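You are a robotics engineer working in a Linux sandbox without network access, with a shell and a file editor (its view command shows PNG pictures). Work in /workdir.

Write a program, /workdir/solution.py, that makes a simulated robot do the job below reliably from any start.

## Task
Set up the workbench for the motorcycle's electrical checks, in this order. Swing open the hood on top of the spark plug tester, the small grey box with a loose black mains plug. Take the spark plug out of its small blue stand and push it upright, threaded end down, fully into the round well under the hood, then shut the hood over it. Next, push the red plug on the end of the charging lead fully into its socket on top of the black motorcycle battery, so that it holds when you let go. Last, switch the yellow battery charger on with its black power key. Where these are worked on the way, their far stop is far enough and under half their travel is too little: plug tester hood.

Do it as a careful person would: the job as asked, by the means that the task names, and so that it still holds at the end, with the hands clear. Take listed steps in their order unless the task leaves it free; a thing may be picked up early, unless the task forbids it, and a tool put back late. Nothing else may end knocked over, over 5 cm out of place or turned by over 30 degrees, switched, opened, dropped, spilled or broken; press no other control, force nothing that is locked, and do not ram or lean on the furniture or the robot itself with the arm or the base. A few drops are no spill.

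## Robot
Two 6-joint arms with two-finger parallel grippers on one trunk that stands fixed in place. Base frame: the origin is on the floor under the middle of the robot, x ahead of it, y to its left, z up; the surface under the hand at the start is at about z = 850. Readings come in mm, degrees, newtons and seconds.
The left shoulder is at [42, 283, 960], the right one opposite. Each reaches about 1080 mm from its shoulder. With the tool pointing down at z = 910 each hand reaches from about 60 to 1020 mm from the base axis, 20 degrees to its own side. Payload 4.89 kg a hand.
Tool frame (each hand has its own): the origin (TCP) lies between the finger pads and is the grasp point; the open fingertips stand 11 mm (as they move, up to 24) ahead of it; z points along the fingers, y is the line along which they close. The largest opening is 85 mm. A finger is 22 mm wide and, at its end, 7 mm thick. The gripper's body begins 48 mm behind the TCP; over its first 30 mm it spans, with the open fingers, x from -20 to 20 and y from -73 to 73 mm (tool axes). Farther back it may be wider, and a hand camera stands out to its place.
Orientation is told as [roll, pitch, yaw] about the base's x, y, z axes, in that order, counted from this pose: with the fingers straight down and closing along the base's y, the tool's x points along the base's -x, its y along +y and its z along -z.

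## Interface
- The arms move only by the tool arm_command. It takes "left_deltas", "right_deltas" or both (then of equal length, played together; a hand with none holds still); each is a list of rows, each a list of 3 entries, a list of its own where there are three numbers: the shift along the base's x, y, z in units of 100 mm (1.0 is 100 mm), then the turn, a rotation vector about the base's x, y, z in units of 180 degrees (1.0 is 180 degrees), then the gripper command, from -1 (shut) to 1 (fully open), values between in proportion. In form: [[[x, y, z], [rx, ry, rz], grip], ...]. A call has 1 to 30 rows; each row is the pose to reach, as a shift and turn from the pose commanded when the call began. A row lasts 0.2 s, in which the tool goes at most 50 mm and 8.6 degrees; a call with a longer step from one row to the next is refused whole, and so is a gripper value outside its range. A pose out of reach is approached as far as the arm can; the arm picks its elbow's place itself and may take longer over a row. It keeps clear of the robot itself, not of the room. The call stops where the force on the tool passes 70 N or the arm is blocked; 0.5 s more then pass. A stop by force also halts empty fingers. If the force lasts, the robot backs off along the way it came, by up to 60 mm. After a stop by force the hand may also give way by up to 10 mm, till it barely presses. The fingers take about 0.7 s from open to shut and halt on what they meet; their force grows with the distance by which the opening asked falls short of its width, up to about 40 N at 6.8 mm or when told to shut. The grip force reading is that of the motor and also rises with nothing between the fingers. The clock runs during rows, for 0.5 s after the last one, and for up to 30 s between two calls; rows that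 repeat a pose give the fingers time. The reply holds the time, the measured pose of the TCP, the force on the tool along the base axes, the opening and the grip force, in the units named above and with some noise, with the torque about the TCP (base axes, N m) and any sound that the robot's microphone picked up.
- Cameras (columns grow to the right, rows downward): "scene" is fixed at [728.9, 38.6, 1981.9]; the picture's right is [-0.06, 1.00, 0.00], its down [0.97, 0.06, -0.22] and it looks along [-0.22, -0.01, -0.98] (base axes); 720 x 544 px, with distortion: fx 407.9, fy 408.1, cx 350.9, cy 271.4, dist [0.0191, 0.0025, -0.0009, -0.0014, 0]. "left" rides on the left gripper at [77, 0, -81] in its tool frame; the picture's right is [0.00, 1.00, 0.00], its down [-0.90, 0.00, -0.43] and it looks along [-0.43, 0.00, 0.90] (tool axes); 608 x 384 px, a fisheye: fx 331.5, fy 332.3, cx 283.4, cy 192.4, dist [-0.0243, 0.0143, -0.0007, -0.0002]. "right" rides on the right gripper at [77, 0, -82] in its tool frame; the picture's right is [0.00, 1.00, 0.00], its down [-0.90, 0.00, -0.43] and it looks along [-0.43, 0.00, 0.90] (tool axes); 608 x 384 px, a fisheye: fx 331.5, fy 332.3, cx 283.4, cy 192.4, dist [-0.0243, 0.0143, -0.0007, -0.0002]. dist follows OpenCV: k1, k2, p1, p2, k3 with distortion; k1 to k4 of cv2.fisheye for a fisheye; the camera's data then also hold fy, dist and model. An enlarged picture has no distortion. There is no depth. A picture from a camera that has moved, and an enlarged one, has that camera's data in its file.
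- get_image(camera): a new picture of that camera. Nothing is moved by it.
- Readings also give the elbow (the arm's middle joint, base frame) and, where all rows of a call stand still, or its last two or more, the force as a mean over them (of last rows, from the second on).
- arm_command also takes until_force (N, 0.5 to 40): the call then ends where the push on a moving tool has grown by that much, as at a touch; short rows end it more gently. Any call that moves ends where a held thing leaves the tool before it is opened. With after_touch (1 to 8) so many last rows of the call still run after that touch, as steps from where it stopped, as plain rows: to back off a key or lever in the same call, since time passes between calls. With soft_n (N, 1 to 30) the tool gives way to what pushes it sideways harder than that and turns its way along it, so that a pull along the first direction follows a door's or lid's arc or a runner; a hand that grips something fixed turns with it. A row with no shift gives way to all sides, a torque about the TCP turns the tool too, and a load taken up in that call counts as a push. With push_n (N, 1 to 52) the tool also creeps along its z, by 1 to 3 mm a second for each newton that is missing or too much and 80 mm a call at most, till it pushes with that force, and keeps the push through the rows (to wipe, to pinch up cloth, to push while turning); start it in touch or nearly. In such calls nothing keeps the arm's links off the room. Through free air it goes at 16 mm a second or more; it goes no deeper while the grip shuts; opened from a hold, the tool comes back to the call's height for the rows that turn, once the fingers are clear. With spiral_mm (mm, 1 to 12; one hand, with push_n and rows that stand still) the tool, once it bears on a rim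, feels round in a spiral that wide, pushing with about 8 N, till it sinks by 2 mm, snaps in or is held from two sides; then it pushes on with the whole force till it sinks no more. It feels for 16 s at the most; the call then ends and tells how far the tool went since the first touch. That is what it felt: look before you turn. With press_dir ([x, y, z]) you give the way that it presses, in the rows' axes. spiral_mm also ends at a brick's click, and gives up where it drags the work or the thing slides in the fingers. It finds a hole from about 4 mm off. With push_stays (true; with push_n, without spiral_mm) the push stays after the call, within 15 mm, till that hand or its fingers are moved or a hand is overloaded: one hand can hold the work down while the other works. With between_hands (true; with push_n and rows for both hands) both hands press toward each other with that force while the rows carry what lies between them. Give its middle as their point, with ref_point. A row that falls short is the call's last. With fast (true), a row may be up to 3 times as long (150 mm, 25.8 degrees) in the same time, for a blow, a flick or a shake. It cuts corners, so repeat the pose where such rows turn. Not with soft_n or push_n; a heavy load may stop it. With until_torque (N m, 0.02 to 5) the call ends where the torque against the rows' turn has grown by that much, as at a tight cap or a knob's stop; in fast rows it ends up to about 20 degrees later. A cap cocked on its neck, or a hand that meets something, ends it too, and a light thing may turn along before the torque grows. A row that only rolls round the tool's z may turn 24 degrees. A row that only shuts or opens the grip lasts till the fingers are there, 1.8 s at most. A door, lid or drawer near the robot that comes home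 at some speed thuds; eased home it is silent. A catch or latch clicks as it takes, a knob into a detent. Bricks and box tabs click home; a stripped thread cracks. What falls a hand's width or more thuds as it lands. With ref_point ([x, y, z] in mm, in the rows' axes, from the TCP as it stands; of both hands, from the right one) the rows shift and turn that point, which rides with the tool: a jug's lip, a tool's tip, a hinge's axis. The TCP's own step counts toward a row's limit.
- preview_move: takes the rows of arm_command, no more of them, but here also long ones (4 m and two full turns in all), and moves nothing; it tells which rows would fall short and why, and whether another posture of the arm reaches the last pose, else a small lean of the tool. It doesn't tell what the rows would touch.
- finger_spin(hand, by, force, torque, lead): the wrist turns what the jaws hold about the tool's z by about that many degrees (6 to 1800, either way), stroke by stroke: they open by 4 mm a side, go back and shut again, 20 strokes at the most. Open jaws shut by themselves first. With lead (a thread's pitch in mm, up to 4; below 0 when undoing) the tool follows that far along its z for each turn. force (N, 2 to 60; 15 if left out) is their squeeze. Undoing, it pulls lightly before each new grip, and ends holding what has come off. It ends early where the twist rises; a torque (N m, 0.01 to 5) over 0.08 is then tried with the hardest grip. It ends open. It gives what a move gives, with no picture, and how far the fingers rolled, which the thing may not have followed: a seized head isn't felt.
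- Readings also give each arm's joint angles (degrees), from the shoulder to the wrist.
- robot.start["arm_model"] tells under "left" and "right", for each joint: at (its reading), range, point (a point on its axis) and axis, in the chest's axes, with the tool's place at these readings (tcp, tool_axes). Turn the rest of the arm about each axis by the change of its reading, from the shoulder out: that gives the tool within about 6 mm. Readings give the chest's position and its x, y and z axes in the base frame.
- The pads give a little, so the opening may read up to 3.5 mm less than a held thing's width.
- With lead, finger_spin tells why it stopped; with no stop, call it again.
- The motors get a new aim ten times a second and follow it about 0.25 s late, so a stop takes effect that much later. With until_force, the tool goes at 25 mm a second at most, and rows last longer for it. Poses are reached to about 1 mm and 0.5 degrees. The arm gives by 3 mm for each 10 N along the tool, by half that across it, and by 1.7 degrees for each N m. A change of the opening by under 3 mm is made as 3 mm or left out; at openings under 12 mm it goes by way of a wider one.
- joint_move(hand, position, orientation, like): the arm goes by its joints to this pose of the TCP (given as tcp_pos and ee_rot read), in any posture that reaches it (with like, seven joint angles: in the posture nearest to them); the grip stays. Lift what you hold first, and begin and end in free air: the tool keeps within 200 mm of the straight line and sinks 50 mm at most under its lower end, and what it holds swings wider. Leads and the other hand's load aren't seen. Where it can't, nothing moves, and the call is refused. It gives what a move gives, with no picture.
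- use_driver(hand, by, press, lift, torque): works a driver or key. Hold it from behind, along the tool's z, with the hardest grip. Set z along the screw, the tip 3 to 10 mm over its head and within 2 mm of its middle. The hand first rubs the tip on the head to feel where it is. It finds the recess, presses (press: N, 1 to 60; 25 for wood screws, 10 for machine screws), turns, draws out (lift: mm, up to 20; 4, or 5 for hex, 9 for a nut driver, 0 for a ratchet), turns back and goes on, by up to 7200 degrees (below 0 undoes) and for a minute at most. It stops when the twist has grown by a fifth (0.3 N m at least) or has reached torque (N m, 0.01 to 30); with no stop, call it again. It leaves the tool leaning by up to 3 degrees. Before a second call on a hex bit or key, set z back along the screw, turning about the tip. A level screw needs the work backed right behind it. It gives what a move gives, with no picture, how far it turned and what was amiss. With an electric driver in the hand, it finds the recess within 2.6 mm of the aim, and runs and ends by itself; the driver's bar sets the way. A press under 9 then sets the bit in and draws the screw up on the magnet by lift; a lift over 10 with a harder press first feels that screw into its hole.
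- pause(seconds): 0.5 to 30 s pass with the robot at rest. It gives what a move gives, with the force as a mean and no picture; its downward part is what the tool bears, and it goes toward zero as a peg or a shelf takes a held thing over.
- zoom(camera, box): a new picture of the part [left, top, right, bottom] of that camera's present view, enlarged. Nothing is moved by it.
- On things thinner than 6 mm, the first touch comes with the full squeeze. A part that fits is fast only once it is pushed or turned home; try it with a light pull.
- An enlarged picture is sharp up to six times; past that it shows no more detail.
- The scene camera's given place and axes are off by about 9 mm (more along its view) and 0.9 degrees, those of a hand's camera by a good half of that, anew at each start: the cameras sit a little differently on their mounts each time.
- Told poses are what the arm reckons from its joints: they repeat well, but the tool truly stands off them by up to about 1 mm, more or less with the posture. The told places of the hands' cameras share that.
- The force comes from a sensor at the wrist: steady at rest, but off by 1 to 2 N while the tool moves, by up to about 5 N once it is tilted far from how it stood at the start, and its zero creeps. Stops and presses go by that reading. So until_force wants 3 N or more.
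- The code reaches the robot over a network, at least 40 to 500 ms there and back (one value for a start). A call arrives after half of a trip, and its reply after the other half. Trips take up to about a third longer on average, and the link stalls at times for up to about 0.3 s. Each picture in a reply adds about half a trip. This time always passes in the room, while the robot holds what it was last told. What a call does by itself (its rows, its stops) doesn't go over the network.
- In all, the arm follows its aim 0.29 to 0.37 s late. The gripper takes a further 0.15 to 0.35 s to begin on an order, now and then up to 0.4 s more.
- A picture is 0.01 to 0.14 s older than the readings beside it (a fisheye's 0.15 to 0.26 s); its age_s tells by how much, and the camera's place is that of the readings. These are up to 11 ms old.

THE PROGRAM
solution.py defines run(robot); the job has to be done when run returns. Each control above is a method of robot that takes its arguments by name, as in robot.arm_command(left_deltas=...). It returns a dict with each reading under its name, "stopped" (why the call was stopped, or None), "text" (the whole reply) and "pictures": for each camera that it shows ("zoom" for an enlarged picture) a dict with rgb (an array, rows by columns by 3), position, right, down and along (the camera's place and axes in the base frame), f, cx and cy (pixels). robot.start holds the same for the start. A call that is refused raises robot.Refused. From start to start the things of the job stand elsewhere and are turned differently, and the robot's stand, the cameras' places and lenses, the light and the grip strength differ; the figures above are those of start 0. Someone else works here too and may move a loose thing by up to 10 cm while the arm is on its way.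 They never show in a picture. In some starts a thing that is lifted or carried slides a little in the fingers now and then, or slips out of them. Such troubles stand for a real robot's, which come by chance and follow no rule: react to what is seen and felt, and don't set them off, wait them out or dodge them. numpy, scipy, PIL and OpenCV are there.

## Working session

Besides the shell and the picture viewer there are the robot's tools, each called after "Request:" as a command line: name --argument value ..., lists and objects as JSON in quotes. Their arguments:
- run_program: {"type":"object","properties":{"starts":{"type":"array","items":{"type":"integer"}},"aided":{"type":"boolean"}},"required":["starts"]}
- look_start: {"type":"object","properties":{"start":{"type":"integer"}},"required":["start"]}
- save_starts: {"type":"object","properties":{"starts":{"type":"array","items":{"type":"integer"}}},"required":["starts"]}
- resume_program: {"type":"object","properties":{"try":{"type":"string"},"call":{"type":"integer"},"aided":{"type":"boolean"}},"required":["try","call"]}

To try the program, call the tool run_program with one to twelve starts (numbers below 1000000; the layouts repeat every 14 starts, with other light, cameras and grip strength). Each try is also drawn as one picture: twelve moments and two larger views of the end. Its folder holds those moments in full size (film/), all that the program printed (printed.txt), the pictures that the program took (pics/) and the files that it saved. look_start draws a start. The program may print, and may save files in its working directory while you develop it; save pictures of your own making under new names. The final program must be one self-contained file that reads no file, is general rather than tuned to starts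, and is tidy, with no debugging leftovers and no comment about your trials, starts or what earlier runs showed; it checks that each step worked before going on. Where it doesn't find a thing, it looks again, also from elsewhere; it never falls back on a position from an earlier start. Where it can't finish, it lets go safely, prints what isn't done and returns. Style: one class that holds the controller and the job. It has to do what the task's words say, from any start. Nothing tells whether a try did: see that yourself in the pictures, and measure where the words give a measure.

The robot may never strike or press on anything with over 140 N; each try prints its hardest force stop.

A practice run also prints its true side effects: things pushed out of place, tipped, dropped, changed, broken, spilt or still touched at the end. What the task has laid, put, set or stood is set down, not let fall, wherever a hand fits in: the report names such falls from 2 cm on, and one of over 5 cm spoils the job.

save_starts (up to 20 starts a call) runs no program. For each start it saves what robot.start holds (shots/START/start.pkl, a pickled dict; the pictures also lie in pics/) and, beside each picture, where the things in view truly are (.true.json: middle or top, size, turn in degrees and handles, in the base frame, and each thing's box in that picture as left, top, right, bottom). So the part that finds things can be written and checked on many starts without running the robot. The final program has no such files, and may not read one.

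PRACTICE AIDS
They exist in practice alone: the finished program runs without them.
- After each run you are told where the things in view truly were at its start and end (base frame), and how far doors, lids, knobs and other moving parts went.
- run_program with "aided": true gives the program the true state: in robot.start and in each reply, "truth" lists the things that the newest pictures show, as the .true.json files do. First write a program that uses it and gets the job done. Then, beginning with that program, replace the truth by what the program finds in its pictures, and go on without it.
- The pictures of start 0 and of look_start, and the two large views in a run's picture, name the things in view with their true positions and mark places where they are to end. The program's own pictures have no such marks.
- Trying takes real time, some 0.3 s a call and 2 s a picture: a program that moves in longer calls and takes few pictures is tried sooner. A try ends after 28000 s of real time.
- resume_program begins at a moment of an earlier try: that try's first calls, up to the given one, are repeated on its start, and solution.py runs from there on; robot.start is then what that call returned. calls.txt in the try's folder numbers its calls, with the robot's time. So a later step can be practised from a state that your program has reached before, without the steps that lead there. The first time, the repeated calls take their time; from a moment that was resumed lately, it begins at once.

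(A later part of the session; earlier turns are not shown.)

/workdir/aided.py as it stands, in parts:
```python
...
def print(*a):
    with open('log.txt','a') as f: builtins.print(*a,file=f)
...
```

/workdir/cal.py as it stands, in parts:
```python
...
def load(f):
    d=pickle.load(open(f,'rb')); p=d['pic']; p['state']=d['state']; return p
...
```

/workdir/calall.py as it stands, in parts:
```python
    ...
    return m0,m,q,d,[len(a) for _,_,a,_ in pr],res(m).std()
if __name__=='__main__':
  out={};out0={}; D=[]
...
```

View /workdir/tmp/a.png

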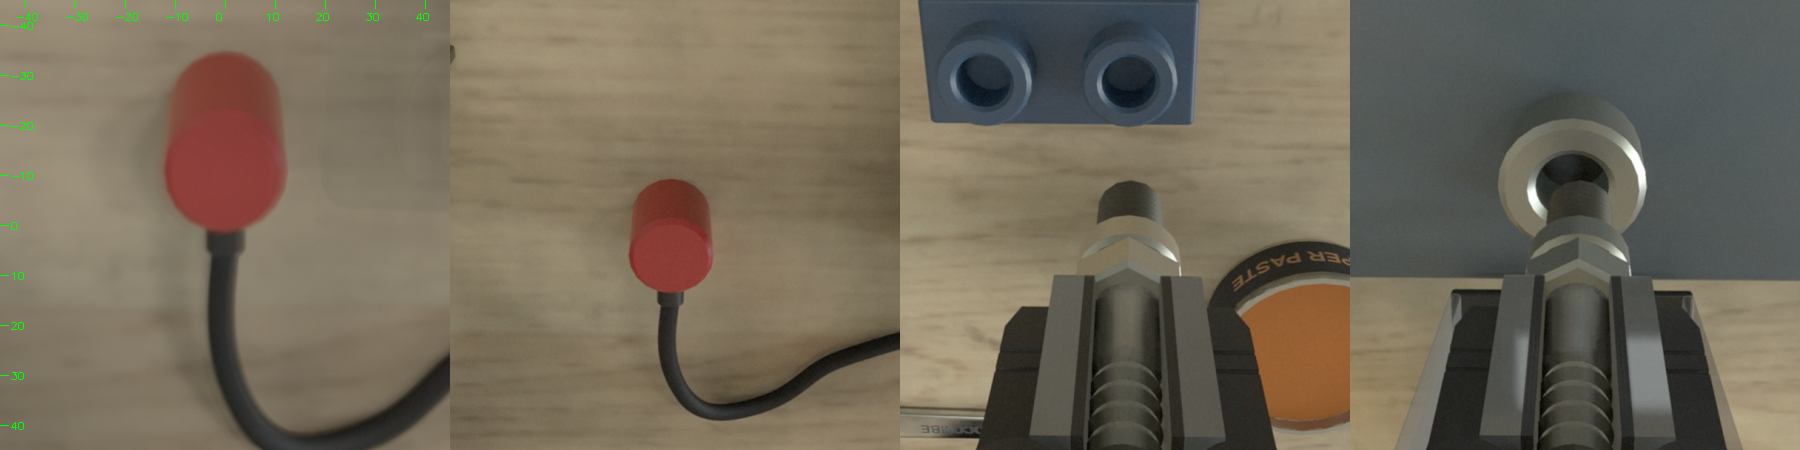

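Create /workdir/main.py:
```python
"""Sets up the workbench: spark plug into its tester, charging plug into the battery, charger on.

Things are found by laying models of their outlines over the pictures. A model is a list of convex parts, each a
pair of corner points and colour, in the order in which they cover each other; a part without a colour only hides
what lies behind it. Lengths are in mm, angles in degrees, and a pose is a 4 x 4 matrix. A hand's own axes are
those of the base when its fingers point down and close along y.
"""
import itertools
from types import SimpleNamespace

import cv2
import numpy as np
from numpy.linalg import inv, norm
from scipy.optimize import least_squares
from scipy.spatial import ConvexHull
from scipy.spatial.transform import Rotation


def pose(at=(0, 0, 0), yaw=0, pitch=0, roll=0):
    matrix = np.eye(4)
    matrix[:3, :3] = Rotation.from_euler('ZYX', [yaw, pitch, roll], degrees=True).as_matrix()
    matrix[:3, 3] = at
    return matrix


def angles(frame):
    """Yaw, pitch and roll of a pose."""
    return Rotation.from_matrix(frame[:3, :3]).as_euler('ZYX', degrees=True)


def up(height):
    return pose([0, 0, height])


def gap(a, b):
    return norm(a[:3, 3] - b[:3, 3])


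def apply(frame, points):
    return np.asarray(points) @ frame[:3, :3].T + frame[:3, 3]


def placed(frame, parts):
    return [(apply(frame, points), colour) for points, colour in parts]


def corners(parts):
    return np.vstack([points for points, _ in parts])


def box(xs, ys, zs):
    return np.array(list(itertools.product(xs, ys, zs)), float)


def bevelled(xs, ys, zs, bevel):
    inward = np.array([bevel, -bevel])
    sides = (zs[0], zs[1] - bevel)
    return np.vstack([box(xs + inward, ys + inward, zs), box(xs, ys + inward, sides), box(xs + inward, ys, sides)])


def drum(width, zs, x=0, y=0):
    turns = np.radians(np.arange(0, 360, 12))
    return np.array([[x + width / 2 * np.cos(t), y + width / 2 * np.sin(t), z] for z in zs for t in turns])


SIDES = {'left': 1, 'right': -1}
BENCH = 850
SAFE = BENCH + 270
WIDE = 85
TRIES = 5
LOOKOUTS = [(420, 150), (420, -150), (720, -150), (720, 150)]
CALIBRATION = [(560, 150, 1120, -30, 25), (560, 260, 1120, -140, -15), (450, 330, 1120, -70, -10),
               (450, 200, 1270, 0, 10), (480, 100, 1120, 70, -10), (340, 200, 1120, 0, -20)]

# How far a model may be shifted along x, y, z and turned about them while it is fitted.
SLIDING = (100, 100, 0, 0, 0, 100)
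SWINGING = (0, 0, 0, 0, 100, 0)
STANDING = (3, 3, 1, 3, 3, 0)

WOOD, GREY, SLATE, DARK, BLACK = (130, 115, 92), (62, 68, 70), (48, 47, 46), (22, 21, 20), (3, 5, 3)
STEEL, WHITE, GOLD, GREEN = (72, 70, 58), (140, 136, 126), (60, 44, 12), (103, 120, 104)
BLUE, RED, YELLOW = (33, 44, 57), (90, 25, 22), (120, 88, 20)

# The tester's origin is on the bench under its well, the hood's on its hinge.
TESTER = [(bevelled((-111, 38.3), (-69, 69), (0, 60), 2), GREY), (box((-105.7, -80.4), (-14.8, 54.5), [60]), BLACK),
          (drum(22, (60, 61), -90, -49), DARK), (drum(34, (76, 77)), STEEL), (drum(16.8, [76.7]), DARK)]
HINGE = pose([38, 0, 62])
HOOD = [(box((-4.5, -2.5), (-31.6, 31.6), (0, 101.6)), DARK), (box((-120, -101.5), (-15, 15), (98.6, 101.6)), DARK),
        (box((-101.5, -2.5), (-31.6, 31.6), (98.6, 101.6)), DARK)]
HOOD_ROOM = [(box((-101.5, -2.5), (-31.6, 31.6), (-1, 101.6)), None), (HOOD[1][0], None)]
HOOD_OPEN = 80
CUPS = [pose([0, 22.4 * side, 5]) for side in (-1, 1)]
DISPLAY = box((6, 39), (-42.5, 42.5), [73.5])
POWER_KEY = (-25, -42, 76)
MODELS = {
    'tester': TESTER + placed(HINGE, HOOD_ROOM),
    'stand': [(box((-21.5, 21.5), (-44.5, 44.5), (0, 4)), BLUE)]
             + [(apply(cup, drum(30, (-1, 17))), BLUE) for cup in CUPS],
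    'spark plug': [(drum(14, (0, 19)), DARK), (drum(19.3, (19, 35)), STEEL), (drum(11.4, (35, 69)), WHITE),
                   (drum(5.6, (69, 81.6)), STEEL)],
    'battery': [(box((-73, 73), (-43, 43), (0, 115)), SLATE),
                (bevelled((-75.5, 75.5), (-43.8, 43.8), (115, 125), 1), SLATE), (drum(32.4, (125, 136.8)), DARK),
                (drum(18.4, [127.5]), GOLD), (drum(13.4, [127.5]), DARK), (drum(6.1, [127.5]), GOLD)]
               + [(drum(16, (125, 142), x, y), None) for x in (-60, 60) for y in (-28, 28)],
    'charging plug': [(apply(pose([0, 0, 20], pitch=90), drum(6.2, (12, 28))), DARK),
                      (np.vstack([drum(23.6, (0, 28.5)), drum(21.6, [29.5])]), RED)],
    'charger': [(bevelled((-59, 59), (-79.5, 79.5), (0, 72), 5), YELLOW), (box((-52.6, 52.6), (-72, 72), [73.5]), DARK),
                (DISPLAY, GREEN), (box((-32, -12), (17.2, 29.2), (73.5, 84)), WHITE)],
}

# Rim and seat are heights of the plug's foot in its holder; grip is the height over the foot at which it is held.
SPARK_PLUG = SimpleNamespace(name='spark plug', holder='tester', rim=77, seat=60, width=11.4, grip=62, lean=15,
                             push=15, pull=0)
CHARGING_PLUG = SimpleNamespace(name='charging plug', holder='battery', rim=137, seat=127.7, width=23.6, grip=36,
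                                lean=0, push=30, pull=4)


class Workbench:
    def __init__(self, robot):
        self.robot = robot
        self.reading = robot.start
        self.lens = robot.start['pictures']
        self.mount = {hand: inv(self.at(hand)) @ self.told_pose(self.lens[hand]) for hand in SIDES}
        self.opening = dict.fromkeys(SIDES, WIDE)
        self.models = dict(MODELS)
        self.where = {}
        self.load = None

    # The job

    def run(self):
        steps = [('find the things on the bench', self.survey),
                 ("open the tester's hood", lambda: self.swing_hood(HOOD_OPEN)),
                 ('push the spark plug into the well', lambda: self.plug_in(SPARK_PLUG)),
                 ("shut the tester's hood", lambda: self.swing_hood(0)),
                 ('push the charging plug into the battery', lambda: self.plug_in(CHARGING_PLUG)),
                 ('switch the charger on', self.switch_on)]
        while steps and self.attempt(*steps[0]):
            steps.pop(0)
        self.attempt('let go and take the hands away', self.withdraw)
        print('Not done: ' + '; '.join(what for what, _ in steps) if steps else 'The workbench is set up.')

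    def attempt(self, what, step):
        """Runs a step until it passes its own checks. Each step starts from whatever state it finds."""
        for _ in range(TRIES):
            try:
                step()
                return True
            except (RuntimeError, self.robot.Refused) as trouble:
                print(f'Could not {what}: {trouble}')
        return False

    def survey(self):
        self.park(*SIDES)
        for name in ('tester', 'stand', 'battery', 'charger', 'charging plug'):
            found = self.spot('scene', name, (650, 0), 500)
            if found is not None:
                self.where[name] = found
        for hand in SIDES:
            self.calibrate(hand)

    def swing_hood(self, goal):
        hand = self.locate('tester')
        slack = 6 if goal else 1
        angle = self.hood_angle(hand)
        if abs(angle - goal) > 6:
            self.lead_hood(hand, angle, goal)
            angle = self.hood_angle(hand)
        if slack < angle < 10 and not goal:
            self.press(hand, 'tester', (-54, 0, 163.6 + 1.6 * angle), 10 + 1.6 * angle)
            angle = self.hood_angle(hand)
        if abs(angle - goal) > slack:
            raise RuntimeError(f'the hood stands at {angle:.0f} degrees')

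    def lead_hood(self, hand, angle, goal):
        """Takes the hood by the sides of its tab and leads it round the hinge, feeling for the stop at the end."""
        def at_tab(turn):
            return self.where['tester'] @ HINGE @ pose(pitch=turn) @ pose([-126.5, 0, 109.5], pitch=-45)

        self.travel(hand, at_tab(angle) @ up(45), 50)
        self.confirm(hand, 'tester')
        self.reach(hand, at_tab(angle) @ up(45), at_tab(angle))
        way = np.sign(goal - angle)
        try:
            self.grip(hand, 24, 30)
            self.follow(hand, [at_tab(turn) for turn in np.linspace(angle, goal - 4 * way, 20)])
            self.follow(hand, [at_tab(goal + way * over) for over in np.arange(-3.5, 2.1, 0.5)], until_force=4)
        finally:
            self.let_go(hand, 50)

    def plug_in(self, plug):
        if not self.holding():
            self.locate(plug.holder)
            self.pick(plug, self.find_plug(plug))
        hand = self.load.hand
        self.carry()
        self.push_home()
        self.let_go(hand, plug.width + 22)
        self.watch(hand, self.where[plug.holder] @ up(plug.rim), BENCH + plug.rim + 130)
        seat = self.where[plug.holder] @ up(plug.seat)
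        found = self.in_holder(hand, plug)
        if found is None or gap(found, seat) > 4:
            raise RuntimeError(f'the {plug.name} is not seen to sit in the {plug.holder}')
        self.where[plug.name] = found

    def find_plug(self, plug):
        """The pose of a plug: in its holder, in the stand or on the bench."""
        hand = self.locate(plug.holder)
        found = self.in_holder(hand, plug)
        if found is None and plug is SPARK_PLUG:
            hand = self.locate('stand')
            cups = [self.check(hand, plug.name, self.where['stand'] @ cup, STANDING) for cup in CUPS]
            found = next((cup for cup in cups if cup is not None), None)
        if found is None:
            self.locate(plug.name)
            found = self.where[plug.name]
        return found

    def in_holder(self, hand, plug):
        seat = self.where[plug.holder] @ up(plug.seat)
        return self.check(hand, plug.name, seat, (1, 1, 10, 2, 2, 100))

    def pick(self, plug, found):
        hand = self.hand_for((found[1, 3] + self.where[plug.holder][1, 3]) / 2)
        self.where[plug.name] = found
        opening = plug.width / 2 + 32
        if plug is SPARK_PLUG:
            self.where[plug.name] = found = pose(found[:3, 3])
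            spins = range(-90, 91, 15)
        else:
            spins = [spin + half for spin in range(-45, 46, 15) for half in (0, 180)]
        grasps = [(pose([0, 0, plug.grip], spin, -plug.lean), abs((spin + 90) % 180 - 90) / 10) for spin in spins]
        grasp = inv(found) @ self.choose(hand, [(found @ g, cost) for g, cost in grasps], opening, plug.name)
        self.travel(hand, up(50) @ found @ grasp, opening)
        found = self.confirm(hand, plug.name, STANDING if plug is SPARK_PLUG else SLIDING)
        self.reach(hand, up(50) @ found @ grasp, found @ grasp)
        try:
            self.grip(hand, 0, plug.width)
        except RuntimeError:
            self.let_go(hand, opening)
            raise
        self.load = SimpleNamespace(hand=hand, plug=plug, hold=inv(self.at(hand)) @ found, origin=self.at(hand))

    def carry(self):
        """Brings the held plug upright over its holder."""
        hand, plug = self.load.hand, self.load.plug

        def over(height):
            holder = self.where[plug.holder]
            yaw = angles(holder if plug is SPARK_PLUG else self.at(hand))[0]
            spin = angles(self.load.hold)[0]
            return pose(apply(holder, [0, 0, plug.rim + height]), yaw + spin) @ inv(self.load.hold)

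        self.move(hand, up(25) @ self.at(hand), 8)
        self.travel(hand, over(25) @ pose([-35, 0, 0]), height=BENCH)
        self.measure_hold()
        self.confirm(hand, plug.holder)
        self.reach(hand, over(25), over(10))
        self.measure_hold()
        self.confirm(hand, plug.holder)
        self.move(hand, over(8))

    def push_home(self):
        hand, plug = self.load.hand, self.load.plug
        rest = self.force(hand)

        def proud():
            return (self.at(hand) @ self.load.hold)[2, 3] - BENCH - plug.seat

        self.move(hand, up(-proud() - 6) @ self.at(hand), 2, until_force=4)
        for feel in ({}, {'spiral_mm': 4}):
            self.command(hand, [self.at(hand)] * 12, push_n=plug.push, press_dir=[0, 0, -1], **feel)
            bottom = self.at(hand)
            for _ in range(10):
                excess = self.force(hand) - rest + plug.pull
                if excess < 1 or gap(self.at(hand), bottom) > 2:
                    break
                self.command(hand, [up(0.3 * excess) @ self.at(hand)] * 5)
            self.measure_hold()
            if proud() < 3.5 and gap(self.at(hand), bottom) < 2:
                self.confirm(hand, plug.holder)
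                return
        raise RuntimeError(f'the {plug.name} stands {proud():.0f} mm proud or does not hold')

    def switch_on(self):
        hand = self.locate('charger')
        if not self.display_lit(hand):
            self.press(hand, 'charger', POWER_KEY, 8)
            if not self.display_lit(hand):
                raise RuntimeError('its display stays blank')

    def press(self, hand, name, point, depth):
        """Presses a point on top of a thing lightly with the shut fingertips."""
        def tip_at(yaw, pitch):
            return pose(apply(self.where[name], point), yaw, pitch) @ pose([-11 * np.sign(pitch), 0, 24])

        options = [(tip_at(yaw, pitch), abs(yaw) / 20) for yaw in range(-60, 61, 20) for pitch in (-28, -20)]
        touch = inv(self.where[name]) @ self.choose(hand, options, 0, name)
        self.travel(hand, up(40) @ self.where[name] @ touch, 0)
        touch = self.confirm(hand, name) @ touch
        self.reach(hand, up(40) @ touch, up(10) @ touch)
        self.move(hand, up(-depth) @ touch, 2, until_force=4)
        self.move(hand, up(30) @ touch)

    def withdraw(self):
        if self.holding():
            hand, origin = self.load.hand, self.load.origin
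            self.travel(hand, up(40) @ origin, height=BENCH)
            self.move(hand, up(-3) @ origin, 4, until_force=4)
            self.let_go(hand, 45)
        self.park(*SIDES)

    # Moving

    def at(self, hand):
        roll, pitch, yaw = self.reading[f'{hand}_ee_rot']
        return pose(self.reading[f'{hand}_tcp_pos'], yaw, pitch, roll)

    def force(self, hand):
        return self.reading[f'{hand}_contact_force'][2]

    def width(self, hand):
        return self.reading[f'{hand}_grip_width']

    def holding(self):
        if self.load and self.width(self.load.hand) < self.load.plug.width - 4:
            self.load = None
        return self.load is not None

    def hand_for(self, y):
        """The hand that is to work at this side; the other one is taken out of its way."""
        hand = self.load.hand if self.load else 'left' if y > 10 else 'right'
        self.park(*(other for other in SIDES if other != hand))
        return hand

    def rows(self, hand, poses):
        now = self.at(hand)
        turns = Rotation.from_matrix([p[:3, :3] @ now[:3, :3].T for p in poses]).as_rotvec() / np.pi
        grip = 2 * self.opening[hand] / WIDE - 1
        return {f'{hand}_deltas': [[((p - now)[:3, 3] / 100).tolist(), turn.tolist(), grip]
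                                   for p, turn in zip(poses, turns)]}

    def command(self, hand, poses, **options):
        self.reading = self.robot.arm_command(**self.rows(hand, poses), **options)
        if self.load and not self.holding():
            raise RuntimeError('it slipped out of the fingers')

    def follow(self, hand, poses, **options):
        """Runs the hand through poses. Tells whether it ended at a touch that was asked for."""
        for first in range(0, len(poses), 24):
            part = poses[first:first + 24]
            self.command(hand, part + part[-1:], **options)
            if self.reading['stopped'] and 'until_force' in options:
                return True
            if self.reading['stopped'] or 'out of reach' in self.reading['text']:
                raise RuntimeError(self.reading['stopped'] or 'the place is out of reach')
        return False

    @staticmethod
    def line(start, goal, step=35, turn=7):
        """Poses on the way from start to goal. The yaw never passes through 180, so the wrist doesn't wind up."""
        a, b = (np.r_[p[:3, 3], angles(p)] for p in (start, goal))
        count = int(max(gap(start, goal) / step, np.abs(b - a)[3:].sum() / turn)) + 1
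        return [pose(p[:3], *p[3:]) for p in np.linspace(a, b, count + 1)[1:]]

    def move(self, hand, goal, step=35, **options):
        return self.follow(hand, self.line(self.at(hand), goal, step), **options)

    def reach(self, hand, *goals):
        """Goes slowly through goals that lie close to things, and backs off if it meets anything."""
        start = self.at(hand)
        if any(self.move(hand, goal, 5, until_force=6) for goal in goals):
            self.move(hand, start)
            raise RuntimeError('something is in the way')

    def travel(self, hand, goal, opening=None, height=SAFE):
        """Goes up to height, or higher if known things are in the way, then across and down to the goal."""
        start = self.at(hand)
        if norm((goal - start)[:2, 3]) < 30 and np.allclose(goal[:3, :3], start[:3, :3], atol=0.2):
            height = BENCH
        for level in range(int(max(height, goal[2, 3])), SAFE + 200, 20):
            rise, cross = (up(max(level - p[2, 3], 0)) @ p for p in (start, goal))
            if self.clearance(hand, self.line(rise, cross), self.width(hand)) > 12:
                break
        self.move(hand, rise)
        self.opening[hand] = self.opening[hand] if opening is None else opening
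        self.move(hand, cross)
        self.move(hand, goal, 20)

    def park(self, *hands):
        for hand in hands:
            goal = pose([560, 420 * SIDES[hand], 1260])
            if gap(self.at(hand), goal) > 20:
                self.travel(hand, goal)

    def grip(self, hand, opening, expected):
        self.opening[hand] = opening
        self.command(hand, [self.at(hand)] * 2)
        if abs(self.width(hand) - expected) > 3:
            raise RuntimeError(f'the fingers stand at {self.width(hand):.0f} mm instead of {expected:.0f}')

    def let_go(self, hand, opening):
        self.load = None
        self.opening[hand] = opening
        self.command(hand, [self.at(hand)] * 2)
        self.move(hand, self.at(hand) @ up(50), 15)

    def choose(self, hand, options, opening, target):
        """Of pairs of pose and cost, the pose within reach that costs least and is clear of all but the target."""
        def merit(option):
            goal, cost = option
            return min(self.clearance(hand, [goal], opening, target), 18) - cost - abs(angles(goal)[0]) / 50

        for goal, _ in sorted(options, key=merit, reverse=True):
            way = self.line(self.at(hand), up(80) @ goal, 200, 30) + [goal]
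            if 'fall short' not in self.robot.preview_move(**self.rows(hand, way))['text']:
                return goal
        raise RuntimeError(f'the {target} is out of reach')

    @staticmethod
    def fingers(opening):
        tip = 11 + 13 * np.sqrt(1 - min(opening / WIDE, 1) ** 2)
        return [(box(xs, side * (opening / 2 + np.array(ys)), zs), None) for side in (-1, 1)
                for xs, ys, zs in (((-11.5, 11.5), (0, 13), (-tip, 25)), ((-17, 17), (4, 33), (22, 60)))]

    def clearance(self, hand, poses, opening, target=None):
        """The least distance from the hand and its load, at any of the poses, to the things that are known."""
        parts = [points for points, _ in self.fingers(opening)]
        parts += [box((-17, 17), (-68, 68), (60, 85)), box((-34, 55), (-34, 34), (85, 150)),
                  box((-98, -34), (-15, 15), (83, 118))]
        if self.load and self.load.hand == hand:
            parts.append(apply(self.load.hold, box((-10, 10), (-10, 10), (0, 30))))
            target = self.load.plug.name
        points = np.unique(np.vstack([((p[:, None] + p) / 2).reshape(-1, 3) for p in parts]), axis=0)
        points = np.vstack([apply(p, points) for p in poses])
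        least = np.inf
        for name in self.where.keys() - {target}:
            for part, _ in placed(self.where[name], self.models[name]):
                faces = ConvexHull(np.vstack([part, part + 0.01]), qhull_options='QJ').equations
                least = min(least, (points @ faces[:, :3].T + faces[:, 3]).max(1).min())
        return least

    # Finding things

    def watch(self, hand, place, height=SAFE):
        """Holds the hand's camera over a place, which it then sees a little above the middle of its picture."""
        x, y, z = place[:3, 3]
        pitch = -np.clip((np.hypot(x, y) - 750) / 7, 0, 28)
        eye = apply(pose(pitch=pitch), self.mount[hand][:3, 3])
        back = eye[0] + (height + eye[2] - z) * np.tan(np.radians(18 - pitch))
        self.travel(hand, pose([x - back, y, height], pitch=pitch), None if self.load else WIDE)

    def locate(self, name):
        """Finds a thing and measures its pose from close by. Gives the hand whose camera then looks at it."""
        for found in self.sightings(name):
            for _ in range(3):
                if found is None:
                    break
                guess, hand = found, self.hand_for(found[1, 3])
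                self.watch(hand, up(corners(self.models[name])[:, 2].max() / 2) @ guess)
                found = self.spot(hand, name, guess[:2, 3], 120)
                if found is not None and gap(found, guess) < 40:
                    self.where[name] = found
                    return hand
        raise RuntimeError(f'the {name} is nowhere to be seen')

    def sightings(self, name):
        """Where a thing last was, then where the scene camera sees it, then what the hands see from lookouts."""
        yield self.where.get(name)
        self.park(*SIDES)
        yield self.spot('scene', name, (650, 0), 500)
        for x, y in LOOKOUTS:
            hand = self.hand_for(y)
            self.watch(hand, pose([x, y, BENCH]), SAFE + 130)
            yield self.spot(hand, name, (x, y), 250)

    def spot(self, camera, name, middle, reach):
        """The pose of a thing that stands within reach of middle, or None if the camera doesn't show it there."""
        parts = self.models[name]
        span = reach + np.abs(corners(parts)[:, :2]).max()
        view = self.view(camera, box((-span, span), (-span, span), [BENCH]) + [*middle, 0])
        fits = [self.fit(view, parts, guess, SLIDING, 10) for guess in self.search(view, parts, middle, reach)]
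        for guess, quality in sorted(fits, key=lambda fit: -fit[1]):
            found = self.check(camera, name, guess, SLIDING) if quality > 0.3 else None
            if found is not None:
                return found
        return None

    def check(self, camera, name, guess, give):
        """The pose of a thing that is close to the guess, from an enlarged picture; None if it isn't there."""
        parts = self.models[name]
        view = self.view(camera, apply(guess, corners(parts)), name)
        found, quality = self.fit(view, parts, guess, give, 5)
        return found if quality > 0.5 else None

    def confirm(self, hand, name, give=SLIDING):
        """A last look before a thing is touched, as it may have been moved."""
        found = self.check(hand, name, self.where[name], give)
        if found is None or gap(found, self.where[name]) > 6:
            raise RuntimeError(f'the {name} is no longer where it was')
        self.where[name] = found
        return found

    def measure_hold(self):
        """Sees how the load lies between the fingers, where it may have slid or tilted."""
        hand, name = self.load.hand, self.load.plug.name
        parts = placed(self.load.hold, self.models[name])
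        view = self.view(hand, apply(self.at(hand), corners(parts)), name)
        axis = self.load.hold[:3, 2]
        fits = [self.fit(view, parts, self.at(hand) @ pose(-slide * axis), (1, 0.3, 10, 0, 2, 0), 3)
                for slide in (0, 5, 10, 15, -5)]
        found, quality = max(fits, key=lambda fit: fit[1])
        if quality > 0.4:
            self.load.hold = inv(self.at(hand)) @ found @ self.load.hold

    def hood_angle(self, hand):
        self.watch(hand, self.where['tester'] @ up(100))
        hinge = self.confirm(hand, 'tester') @ HINGE
        guesses = [hinge @ pose(pitch=turn) for turn in range(0, HOOD_OPEN + 1, 5)]
        view = self.view(hand, np.vstack([apply(guess, corners(HOOD)) for guess in guesses]))
        found, quality = max((self.fit(view, HOOD, guess, SWINGING, 6) for guess in guesses), key=lambda fit: fit[1])
        if quality < 0.4:
            raise RuntimeError("the hood can't be made out")
        self.models['tester'] = TESTER + placed(inv(self.where['tester']) @ found, HOOD_ROOM)
        return np.degrees(np.arctan2(*(inv(hinge) @ found)[[0, 2], 2]))

    def display_lit(self, hand):
        """Whether the charger's display shows dark figures."""
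        self.watch(hand, self.where['charger'] @ up(70))
        charger = self.confirm(hand, 'charger')
        points = apply(charger, box(np.linspace(10, 35, 40), np.linspace(-38, 38, 120), [DISPLAY[0, 2]]))
        view = self.view(hand, points)
        shade = self.sample(view.tones, self.project(view, points)[None])[0, :, 0]
        return np.mean(shade < np.percentile(shade, 70) - 0.4) > 0.02

    def calibrate(self, hand):
        """Finds how the camera sits on the hand, from the bench as seen from several poses and from the fingers."""
        self.hand_for(100 * SIDES[hand])
        lens, told = self.lens[hand], self.mount[hand]
        views, hands = [], []
        for x, y, z, yaw, pitch in CALIBRATION:
            self.move(hand, pose([x, y * SIDES[hand], z], yaw * SIDES[hand], pitch))
            views.append(self.zoom(hand, [lens['cx'] - 170, 0, lens['cx'] + 170, 340]))
            hands.append(self.at(hand))
        matches = self.match(views)

        def misses(shift, turn, level):
            for view, at in zip(views, hands):
                view.pose = at @ pose(shift, *turn) @ told
            return np.concatenate([self.transfer(*match, level).ravel() / np.sqrt(1 + len(match[2]) / 10)
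                                   for match in matches])

        x = least_squares(lambda x: misses(x[:3], x[3:6], x[6]), [0, 0, 0, 0, 0, 0, BENCH], loss='soft_l1').x
        shift, rest = x[:3], x[3:]
        tip = [(side * (6.55 + 4 * np.cos(t)), -6.9 - 4 * np.sin(t)) for side in (-1, 1) for t in np.arange(4) / 1.91]
        profile = tip + [(-10.55, 26), (10.55, 26)]
        fingers = [(box((-10, 10), (47.5 * side, 72.5 * side), (-3, 60)), None) for side in (-1, 1)]
        fingers += [(np.array([[x, y * side, z] for x, z in profile for y in ys]), colour)
                    for ys, colour in (((44.5, 49.5), (60, 60, 60)), ((42.5, 44.5), DARK)) for side in (-1, 1)]
        fingers += [(box((-12, 12), (41.5 * side, 72.5 * side), (25, 60)), None) for side in (-1, 1)]
        still = SimpleNamespace(**vars(views[0]))
        still.tones, still.front, still.behind = np.mean([view.tones for view in views], 0), [], []
        for _ in range(2):
            still.pose = pose((0, 0, 0), *rest[:3]) @ told
            found, quality = self.fit(still, fingers, pose(-shift), (100, 100, 100, 0, 0, 0), 3)
            shift = -found[:3, 3]
            rest = least_squares(lambda x: misses(shift, x[:3], x[3]), rest, loss='soft_l1').x
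        if quality < 0.5 or abs(rest[3] - BENCH) > 5:
            raise RuntimeError(f"the {hand} hand's camera could not be calibrated")
        self.mount[hand] = pose(shift, *rest[:3]) @ told

    def match(self, views):
        """For pairs of views, the pixels in both that show the same marks on the bench."""
        sift = cv2.SIFT_create(2500, contrastThreshold=0.015)
        marks = [sift.detectAndCompute(view.grey, None) for view in views]
        matches = []
        for (first, (keys1, codes1)), (second, (keys2, codes2)) in itertools.combinations(zip(views, marks), 2):
            pairs = [(keys1[best.queryIdx].pt, keys2[best.trainIdx].pt) for best, other
                     in cv2.BFMatcher().knnMatch(codes1, codes2, k=2) if best.distance < 0.8 * other.distance]
            a, b = np.reshape(pairs, (-1, 2, 2)).swapaxes(0, 1) - 0.25
            near = norm(self.transfer(first, second, a, b, BENCH), axis=1) < 40
            if near.sum() >= 12:
                flat = cv2.findHomography(a[near], b[near], cv2.RANSAC, 1.2)[1][:, 0] > 0
                if flat.sum() >= 10:
                    matches.append((first, second, a[near][flat], b[near][flat]))
        if len(matches) < 4:
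            raise RuntimeError('too few marks are seen on the bench')
        return matches

    def transfer(self, first, second, a, b, level):
        """How far pixels a of one view, taken to lie on a level, fall from pixels b in another."""
        eye = first.pose[:3, 3]
        rays = np.c_[(a - first.centre) / first.f, np.ones(len(a))] @ first.pose[:3, :3].T
        return self.project(second, eye + rays * (level - eye[2]) / rays[:, 2:]) - b

    # Pictures

    @staticmethod
    def told_pose(picture):
        axes = np.transpose([picture['right'], picture['down'], picture['along']])
        matrix = pose(picture['position'])
        matrix[:3, :3] = Rotation.from_matrix(axes).as_matrix()
        return matrix

    def eye(self, camera):
        return self.at(camera) @ self.mount[camera] if camera in SIDES else self.told_pose(self.lens[camera])

    def view(self, camera, points, subject=None):
        """An enlarged picture of the points, with what is known to lie in front of its subject and behind it."""
        lens = self.lens[camera]
        seen = apply(inv(self.eye(camera)), points)
        off = norm(seen[:, :2], axis=1, keepdims=True)
        spread = np.arctan2(off, seen[:, 2:]) / off if lens.get('model') == 'fisheye' else 1 / seen[:, 2:]
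        px = [lens['cx'], lens['cy']] + lens['f'] * seen[:, :2] * spread
        margin = 6 + 12 * lens['f'] / norm(seen, axis=1).mean()
        size = np.array(lens['rgb'].shape[1::-1])
        low = np.clip(px.min(0) - margin, 0, size - 30)
        view = self.zoom(camera, [*low, *np.clip(px.max(0) + margin, low + 30, size)])
        if camera in SIDES:
            view.front = placed(self.at(camera), self.fingers(self.width(camera)))
        if self.load and self.load.hand == camera and self.load.plug.name != subject:
            held = placed(self.at(camera) @ self.load.hold, self.models[self.load.plug.name])
            view.front += [(points, None) for points, _ in held]
        for plug in (SPARK_PLUG, CHARGING_PLUG):
            if plug.name == subject:
                view.behind = [part for name in (plug.holder, 'stand') if name in self.where
                               for part in placed(self.where[name], self.models[name]) if part[1]]
        return view

    def zoom(self, camera, region):
        self.reading = self.robot.pause(seconds=0.5)
        picture = self.robot.zoom(camera=camera, box=[int(edge) for edge in region])['pictures']['zoom']
        rgb = np.asarray(picture['rgb'])
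        return SimpleNamespace(grey=cv2.cvtColor(rgb, cv2.COLOR_RGB2GRAY), pose=self.eye(camera), f=picture['f'],
                               tones=cv2.GaussianBlur(self.tones(rgb), (0, 0), 1), front=[], behind=[],
                               centre=np.array([picture['cx'], picture['cy']]), size=np.array(rgb.shape[1::-1]))

    @staticmethod
    def tones(rgb):
        """Colours as log brightness and two log ratios, so that steps between them don't depend on the light."""
        mix = np.array([[1 / 3, 2, 0], [1 / 3, -2, -2], [1 / 3, 0, 2]], np.float32)
        return np.log(np.asarray(rgb, np.float32) + 12) @ mix

    @staticmethod
    def project(view, points):
        seen = apply(inv(view.pose), points)
        return view.centre + view.f * seen[..., :2] / np.maximum(seen[..., 2:], 1)

    @staticmethod
    def sample(image, px):
        return cv2.remap(image, px.astype(np.float32), None, cv2.INTER_LINEAR, borderMode=cv2.BORDER_REPLICATE)

    def outline(self, view, parts, spacing=5):
        """Points on the visible edges of the parts, with each edge's normal in the picture and step in colour."""
        layers = view.behind + parts + view.front
        labels = np.full(view.size[::-1], -1, np.int16)
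        rings = []
        for label, (points, _) in enumerate(layers):
            px = self.project(view, points)
            ring = cv2.convexHull(px.astype(np.float32), returnPoints=False)[:, 0]
            cv2.fillConvexPoly(labels, np.round(px[ring] * 16).astype(np.int32), label, shift=4)
            rings.append((points[ring], px[ring]))
        colours = self.tones([colour or (np.nan,) * 3 for _, colour in layers] + [WOOD])
        edges = []
        for label in range(len(view.behind), len(view.behind) + len(parts)):
            points, px = (np.vstack([ring, ring[:1]]) for ring in rings[label])
            sides = np.diff(px, axis=0)
            run = np.r_[0, np.cumsum(norm(sides, axis=1))]
            along = np.arange(0, run[-1] - 0.01, max(spacing, run[-1] / 400))
            points = np.transpose([np.interp(along, run, column) for column in points.T])
            sides = sides[np.searchsorted(run, along, 'right') - 1]
            normals = sides[:, ::-1] * [1, -1] / norm(sides, axis=1, keepdims=True)
            px = self.project(view, points)
            inner, outer = (labels.T[tuple(np.clip(np.round(px + normals * shift).astype(int), 0, view.size - 1).T)]
                            for shift in (-1.3, 1.8))
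            steps = colours[label] - colours[outer]
            seen = (inner == label) & (norm(steps, axis=1) > 0.15) & ((px > 3) & (px < view.size - 4)).all(1)
            edges.append(np.c_[points, normals, steps][seen])
        return np.split(np.vstack(edges), [3, 5], axis=1)

    def fit(self, view, parts, guess, give, reach):
        """Draws a model onto the edges within reach of it. Gives its pose and the share of its edges that are seen."""
        free = np.flatnonzero(give)
        state = np.zeros(6)

        def moved(step):
            return guess @ pose(step[:3], *step[:2:-1])

        for reach in np.geomspace(reach, 0.8, 5):
            points, normals, steps = self.outline(view, placed(moved(state), parts))
            if len(points) < 30:
                return guess, 0
            px = self.project(view, points)
            scale = view.f / norm(points - view.pose[:3, 3], axis=1).mean()
            span = np.ceil(max(reach * scale, 2.5))
            shift, trust = self.nearest_edges(view, px, normals, steps, span)
            points = apply(inv(moved(state)), points)
            slope = np.transpose([((self.project(view, apply(moved(state + probe), points)) - px) * normals).sum(1)
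                                  for probe in 0.1 * np.eye(6)[free]]) / 0.1
            spring = 4 * (scale / np.array(give)[free]) ** 2
            change = np.zeros(len(free))
            for width in (1, 0.5, 0.3, 0.2, 0.2):
                weight = trust / (1 + ((shift - slope @ change) / (width * span)) ** 2)
                change = np.linalg.solve(slope.T * weight @ slope + np.diag(spring + 0.02 * scale ** 2),
                                         slope.T @ (weight * shift) - spring * state[free])
            state[free] += change
        return moved(state), np.mean(trust * (np.abs(shift - slope @ change) < max(1.5, 0.6 * scale)))

    def nearest_edges(self, view, px, normals, steps, span):
        """How far along each normal the picture shows the expected step in colour, and how clearly, from 0 to 1."""
        shifts = np.arange(-span - 1, span + 1.1, 0.5)
        lines = px[:, None] + normals[:, None] * shifts[:, None]
        profile = np.mean([self.sample(view.tones, lines + aside * normals[:, None, ::-1] * [1, -1])
                           for aside in (-2, 0, 2)], 0)
        shifts, size = shifts[2:-2], norm(steps, axis=1)
        drops = np.einsum('nsc,nc->ns', profile[:, :-4] - profile[:, 4:], steps / size[:, None])
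        best = np.argmax(drops * np.exp(-0.7 * (shifts / span) ** 2), axis=1)
        peak = drops[np.arange(len(px)), best]
        weight = (np.maximum(drops - 0.6 * peak[:, None], 0) + 1e-9) * (np.abs(shifts - shifts[best, None]) < 2.1)
        return weight @ shifts / weight.sum(1), np.clip(peak / (0.05 + 0.1 * size), 0, 1) ** 2

    def search(self, view, parts, middle, reach):
        """The poses on the bench at which a model's outline from above agrees best with a view."""
        radius = norm(corners(parts)[:, :2], axis=1).max()
        cell = np.clip(radius / 16, 3, 5)
        above = SimpleNamespace(pose=pose([0, 0, 3000], 90, 180), f=6000, centre=300, size=np.array([600, 600]),
                                front=[], behind=[])
        points, normals, steps = self.outline(above, parts, 2 * cell)
        keep = slice(None, None, len(points) // 90 + 1)
        points, normals, steps = points[keep], normals[keep] @ above.pose[:3, :2].T, steps[keep]
        steps = steps / norm(steps, axis=1, keepdims=True)
        pad, count = int(radius / cell) + 2, int(2 * reach / cell)
        grid = (np.arange(-pad, count + pad) - count / 2) * cell
        levels = BENCH + np.round(points[:, 2] / 5) * 5
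        slopes = {}
        for z in set(levels):
            px = self.project(view, box(middle[0] + grid, middle[1] + grid, [z]).reshape(len(grid), -1, 3))
            blurred = cv2.GaussianBlur(view.tones, (0, 0), 0.9 * cell * view.f / (view.pose[2, 3] - z))
            slope = np.concatenate(np.gradient(self.sample(blurred, px), axis=(0, 1)), -1)
            seen = ((px > 0) & (px < view.size)).all(-1, keepdims=True)
            slopes[z] = seen * slope / np.hypot(norm(slope, axis=-1, keepdims=True), 0.04)
        yaws = np.arange(-180, 180, np.degrees(2.5 * cell / radius))
        scores = np.zeros((len(yaws), count, count), np.float32)
        for score, yaw in zip(scores, yaws):
            cells = np.round(apply(pose(yaw=yaw), points) / cell).astype(int) + pad
            for (i, j, _), z, normal, step in zip(cells, levels, apply(pose(yaw=yaw), normals), steps):
                score -= slopes[z][i:i + count, j:j + count] @ np.outer(normal[:2], step).astype(np.float32).ravel()
        best = scores.max(0)
        peaks = np.argwhere(best == cv2.dilate(best, np.ones((5, 5))))
        return [pose([middle[0] + grid[i + pad], middle[1] + grid[j + pad], BENCH], yaws[scores[:, i, j].argmax()])
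                for i, j in peaks[np.argsort(-best[tuple(peaks.T)])[:5]]]


def run(robot):
    Workbench(robot).run()
```

```text
New file created successfully at /workdir/main.py
```

```bash
cd /workdir && cat > dev.py <<'E'


# ---------------------------------------------------------------- development harness
import pickle, time, builtins, traceback
np.set_printoptions(precision=1, suppress=True, linewidth=200)
TRUE = {'tester': 'plug tester well', 'stand': 'spark plug stand', 'battery': 'motorcycle battery', 'charger': 'battery charger',
        'spark plug': 'spark plug', 'charging plug': 'charging plug'}
MID = {'spark plug': 41, 'charging plug': 15}
def log(*a):
    with open('log.txt', 'a') as f: builtins.print(*a, file=f)
def print(*a):
    builtins.print(*a); log('!!', *a)
class Spy:
    def __init__(s, robot):
        s.r = robot; s.start = robot.start; s.Refused = robot.Refused; s.T = {}; s.n = 0; s.note(robot.start); s.rgb = None
    def note(s, r):
        for t in r.get('truth', []): s.T[t['name']] = t
    def __getattr__(s, name):
        def call(**k):
            r = getattr(s.r, name)(**k); s.n += 1; s.note(r)
            if name == 'zoom': s.rgb = r['pictures']['zoom']['rgb']
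            if name == 'arm_command':
                h = 'left' if 'left_deltas' in k else 'right'
                heard = [l for l in r['text'].split('\n') if l.startswith('heard')]
                if r['stopped'] or heard or 'push_n' in k or 'out of reach' in r['text']:
                    log(f'   #{s.n}', h[0], np.array(r[h + '_tcp_pos']), np.array(r[h + '_ee_rot']), 'F', np.array(r[h + '_contact_force']), 'w', r[h + '_grip_width'],
                        'PUSH' * ('push_n' in k), (r['stopped'] or '').replace('the force on the tool changed by as much as was asked', 'touch')[:70], *heard,
                        *[l[:200] for l in r['text'].split('\n') if 'out of reach' in l])
            return r
        return call
class Dev(Workbench):
    def __init__(s, robot):
        s.k = 0; s.fits = []; super().__init__(Spy(robot))
    def zoom(s, camera, region):
        v = super().zoom(camera, region); s.k += 1; v.k = s.k; v.camera = camera; s.lastview = v; v.call = s.robot.n
        v.png = cv2.imencode('.png', s.robot.rgb[:, :, ::-1])[1]; v.fits = []; v.T = dict(s.robot.T); s.flush(); s.pending = v
        return v
    def flush(s):
        v = getattr(s, 'pending', None)
        if v: pickle.dump({k: x for k, x in vars(v).items() if k not in ('tones', 'grey')}, open(f'v{v.k:03d}.pkl', 'wb'))
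        s.pending = None
    def fit(s, view, parts, guess, give, reach):
        r = super().fit(view, parts, guess, give, reach); view.fits.append((parts, guess, give, reach, *r)); return r
    def err(s, name, found):
        t = s.robot.T.get(TRUE[name])
        if not t or found is None: return ''
        c = np.array(t.get('centre', t.get('top')), float)
        e = apply(found, [0, 0, MID.get(name, 0)]) - c
        return f"err {e if name in MID else e[:2]}" + (f" tilt {t.get('tilt')}" if name in MID else '')
    def check(s, camera, name, guess, *a, **k):
        r = super().check(camera, name, guess, *a, **k); v = s.lastview; v.what = name; f = max(v.fits, key=lambda f: f[5])
        log(f'  v{v.k} #{v.call} check {camera[0]} {name} q{f[5]:.2f}', 'NO' * (r is None), f[4][:3, 3], angles(f[4]), s.err(name, f[4])); return r
    def spot(s, camera, name, *a, **k):
        k0 = s.k; t = time.time(); r = super().spot(camera, name, *a, **k); log(f' v{k0 + 1} spot {camera[0]} {name} {time.time() - t:.1f}s', r is not None); return r
    def measure_hold(s):
        super().measure_hold(); v = s.lastview; v.what = 'hold'; l = s.load
        log(f'  v{v.k} #{v.call} hold q', [round(float(f[5]), 2) for f in v.fits], l.hold[:3, 3], angles(l.hold), s.err(l.plug.name, s.at(l.hand) @ l.hold))
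    def hood_angle(s, hand):
        try: r = None; r = super().hood_angle(hand); return r
        finally:
            v = s.lastview; v.what = 'hood'; log(f'  v{v.k} hood', r and round(r, 1), [int(f[5] * 100) for f in v.fits], s.robot.T.get('plug tester hood', {}).get('now'))
    def calibrate(s, hand):
        m = s.mount[hand]
        try: super().calibrate(hand)
        finally:
            d = s.mount[hand] @ inv(m); log('calib', hand, d[:3, 3], angles(d), [round(float(f[5]), 2) for f in s.firstfits()])
    def firstfits(s): return getattr(s, 'stillfits', [])
    def match(s, views):
        s.stillfits = views[0].fits; r = super().match(views); log('  matches', len(r), sum(len(m[2]) for m in r)); return r
    def display_lit(s, hand):
        r = super().display_lit(hand); s.lastview.what = 'lcd'; log(f'  v{s.k} lit', r); return r
    def choose(s, hand, options, opening, target):
        r = super().choose(hand, options, opening, target); log('  choose', hand, r[:3, 3], angles(r), 'clear', round(s.clearance(hand, [r], opening, target), 1)); return r
    def attempt(s, what, step):
        log(f'== #{s.robot.n} {what}'); return super().attempt(what, step)
def run(robot):
    d = Dev(robot)
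    try: d.run()
    except Exception: log(traceback.format_exc()); raise
    finally: d.flush()
E
cat > mk.sh <<'E'
#!/bin/bash
cat main.py dev.py "$@" > solution.py && python -c "import solution"
E
cat > show.py <<'E'
import sys,pickle,cv2,numpy as np
from types import SimpleNamespace
import main
from main import *
W=Workbench.__new__(Workbench)
def ld(run,k):
    v=SimpleNamespace(**pickle.load(open(f'runs/{run}/v{int(k):03d}.pkl','rb'))); v.rgb=cv2.imdecode(v.png,1)[:,:,::-1].copy()
    v.tones=cv2.GaussianBlur(W.tones(v.rgb),(0,0),1); v.name=f'{run} v{k}'; return v
def draw(v,fits=None,size=500):
    im=np.clip(255*(v.rgb/255)**.65,0,255).astype(np.uint8)[:,:,::-1].copy()
    fits=sorted(v.fits if fits is None else fits,key=lambda f:-f[5])
    for f,c in list(zip(fits,[(0,255,0),(0,0,255)]))[::-1]:
        for p in W.project(v,W.outline(v,placed(f[4],f[0]))[0]): cv2.circle(im,(int(p[0]*16),int(p[1]*16)),16,c,-1,cv2.LINE_AA,4)
    s=size/max(im.shape); im=cv2.resize(im,None,fx=s,fy=s,interpolation=cv2.INTER_AREA)
    im=cv2.copyMakeBorder(im,0,size-im.shape[0],0,size-im.shape[1],cv2.BORDER_CONSTANT)
    cv2.putText(im,v.name+' '+' '.join(f'{f[5]:.2f}' for f in fits[:4]),(4,14),0,.45,(255,255,0),1); return im
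def sheet(ims,cols=4):
    cols=min(cols,len(ims))
    while len(ims)%cols: ims.append(np.zeros_like(ims[0]))
    cv2.imwrite('tmp/a.png',np.vstack([np.hstack(ims[i:i+cols]) for i in range(0,len(ims),cols)]))
if __name__=='__main__':
    ims=[]
    for a in sys.argv[1:]:
        if '_' in a: run=a
        else: ims.append(draw(ld(run,a),size=450))
    sheet(ims)
E
chmod +x mk.sh; ./mk.sh
```

```text
(no output)
```

Request:
run_program --starts '[0]' --aided true

```text
start 0: the program ran to its end; ended at 678 s after 489 calls; force stops 0; side effects: none; picture: runs/013_start0/film.png
truly, at the start (base frame, mm): plug tester hood middle [385.0, -50.0, 973.0], turned to -0.0 degrees (shut 0.0, open 80.0); spark plug middle [420.0, 192.0, 896.0], turned -90.0 degrees; plug tester well top [400.0, -50.0, 910.0], turned -90.0 degrees; motorcycle battery middle [682.0, 155.0, 921.0], turned -85.0 degrees; charger power key middle [935.0, 108.0, 924.0], slid to -0.0 (shut 0.0, open 2.0); plug test key middle [310.0, -99.0, 911.0], slid to -0.0 (shut 0.0, open 2.0); spark plug tester middle [364.0, -50.0, 889.0], turned -90.0 degrees; spark plug tester cord middle [391.0, -159.0, 868.0]; spark plug tester plug middle [440.0, -200.0, 871.0], turned -90.0 degrees; sponge middle [530.0, -205.0, 866.0]; spark plug stand middle [420.0, 170.0, 861.0], turned -90.0 degrees; copper paste tin middle [525.0, 260.0, 863.0], turned -90.0 degrees; wire brush middle [625.0, -110.0, 870.0], turned -90.0 degrees
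truly, at the end (base frame, mm): plug tester hood middle [385.0, -50.0, 973.0], turned to -0.0 degrees (shut 0.0, open 80.0); spark plug middle [399.0, -49.0, 951.0], turned -81.0 degrees; plug tester well top [400.0, -50.0, 910.0], turned -90.0 degrees; motorcycle battery middle [682.0, 155.0, 921.0], turned -85.0 degrees; charger power key middle [935.0, 108.0, 924.0], slid to -0.0 (shut 0.0, open 2.0); measuring jug middle [530.0, -570.0, 922.0], turned -90.0 degrees; lid middle [540.0, -750.0, 1065.0], turned 180.0 degrees; bronze bush middle [720.0, 350.0, 890.0], slid to 0.0 (shut 0.0, open 26.0); brake disc middle [570.0, -370.0, 852.0], turned -90.0 degrees; press ram middle [910.0, 390.0, 1045.0], slid to 0.0 (shut 0.0, open 36.0); radiator cap middle [635.0, 330.0, 856.0], turned -90.0 degrees; red workshop rag middle [600.0, 554.0, 855.0], its own corners [[470.0, 679.0, 853.0], [472.0, 432.0, 855.0], [729.0, 432.0, 853.0], [730.0, 680.0, 854.0]], 97% lying open; copper paste tin middle [525.0, 260.0, 863.0], turned -90.0 degrees; suspension rocker middle [720.0, 350.0, 864.0], turned -90.0 degrees; press lever middle [986.0, 340.0, 1190.0], turned to 0.0 degrees (shut 0.0, open 114.0); M10 hex bolt middle [670.0, -564.0, 858.0], turned -10.0 degrees
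truly, parts that move: plug tester hood turns from 0 (shut) to 80 (open) degrees: -0 at the start, -0 to 80 on the way, -0 at the end; charger power key slides from 0 (shut) to 2 (open) mm: -0 at the start, -0 to -0 on the way, -0 at the end; plug test key slides from 0 (shut) to 2 (open) mm: -0 at the start, -0 to -0 on the way, -0 at the end; bronze bush slides from 0 (shut) to 26 (open) mm: 0 at the start, 0 to 0 on the way, 0 at the end; press ram slides from 0 (shut) to 36 (open) mm: 0 at the start, 0 to 0 on the way, 0 at the end; press lever turns from 0 (shut) to 114 (open) degrees: 0 at the start, 0 to 0 on the way, 0 at the end; bath timer dial turns from 0 (shut) to 90 (open) degrees: 0 at the start, 0 to 0 on the way, 0 at the end; bath start key slides from 0 (shut) to 2 (open) mm: -0 at the start, -0 to -0 on the way, -0 at the end
Could not push the charging plug into the battery: the charging plug is nowhere to be seen
Could not push the charging plug into the battery: the charging plug is nowhere to be seen
Could not push the charging plug into the battery: the charging plug is nowhere to be seen
Could not push the charging plug into the battery: the charging plug is nowhere to be seen
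Could not push the charging plug into the battery: the charging plug is nowhere to be seen
Not done: push the charging plug into the battery; switch the charger on
```

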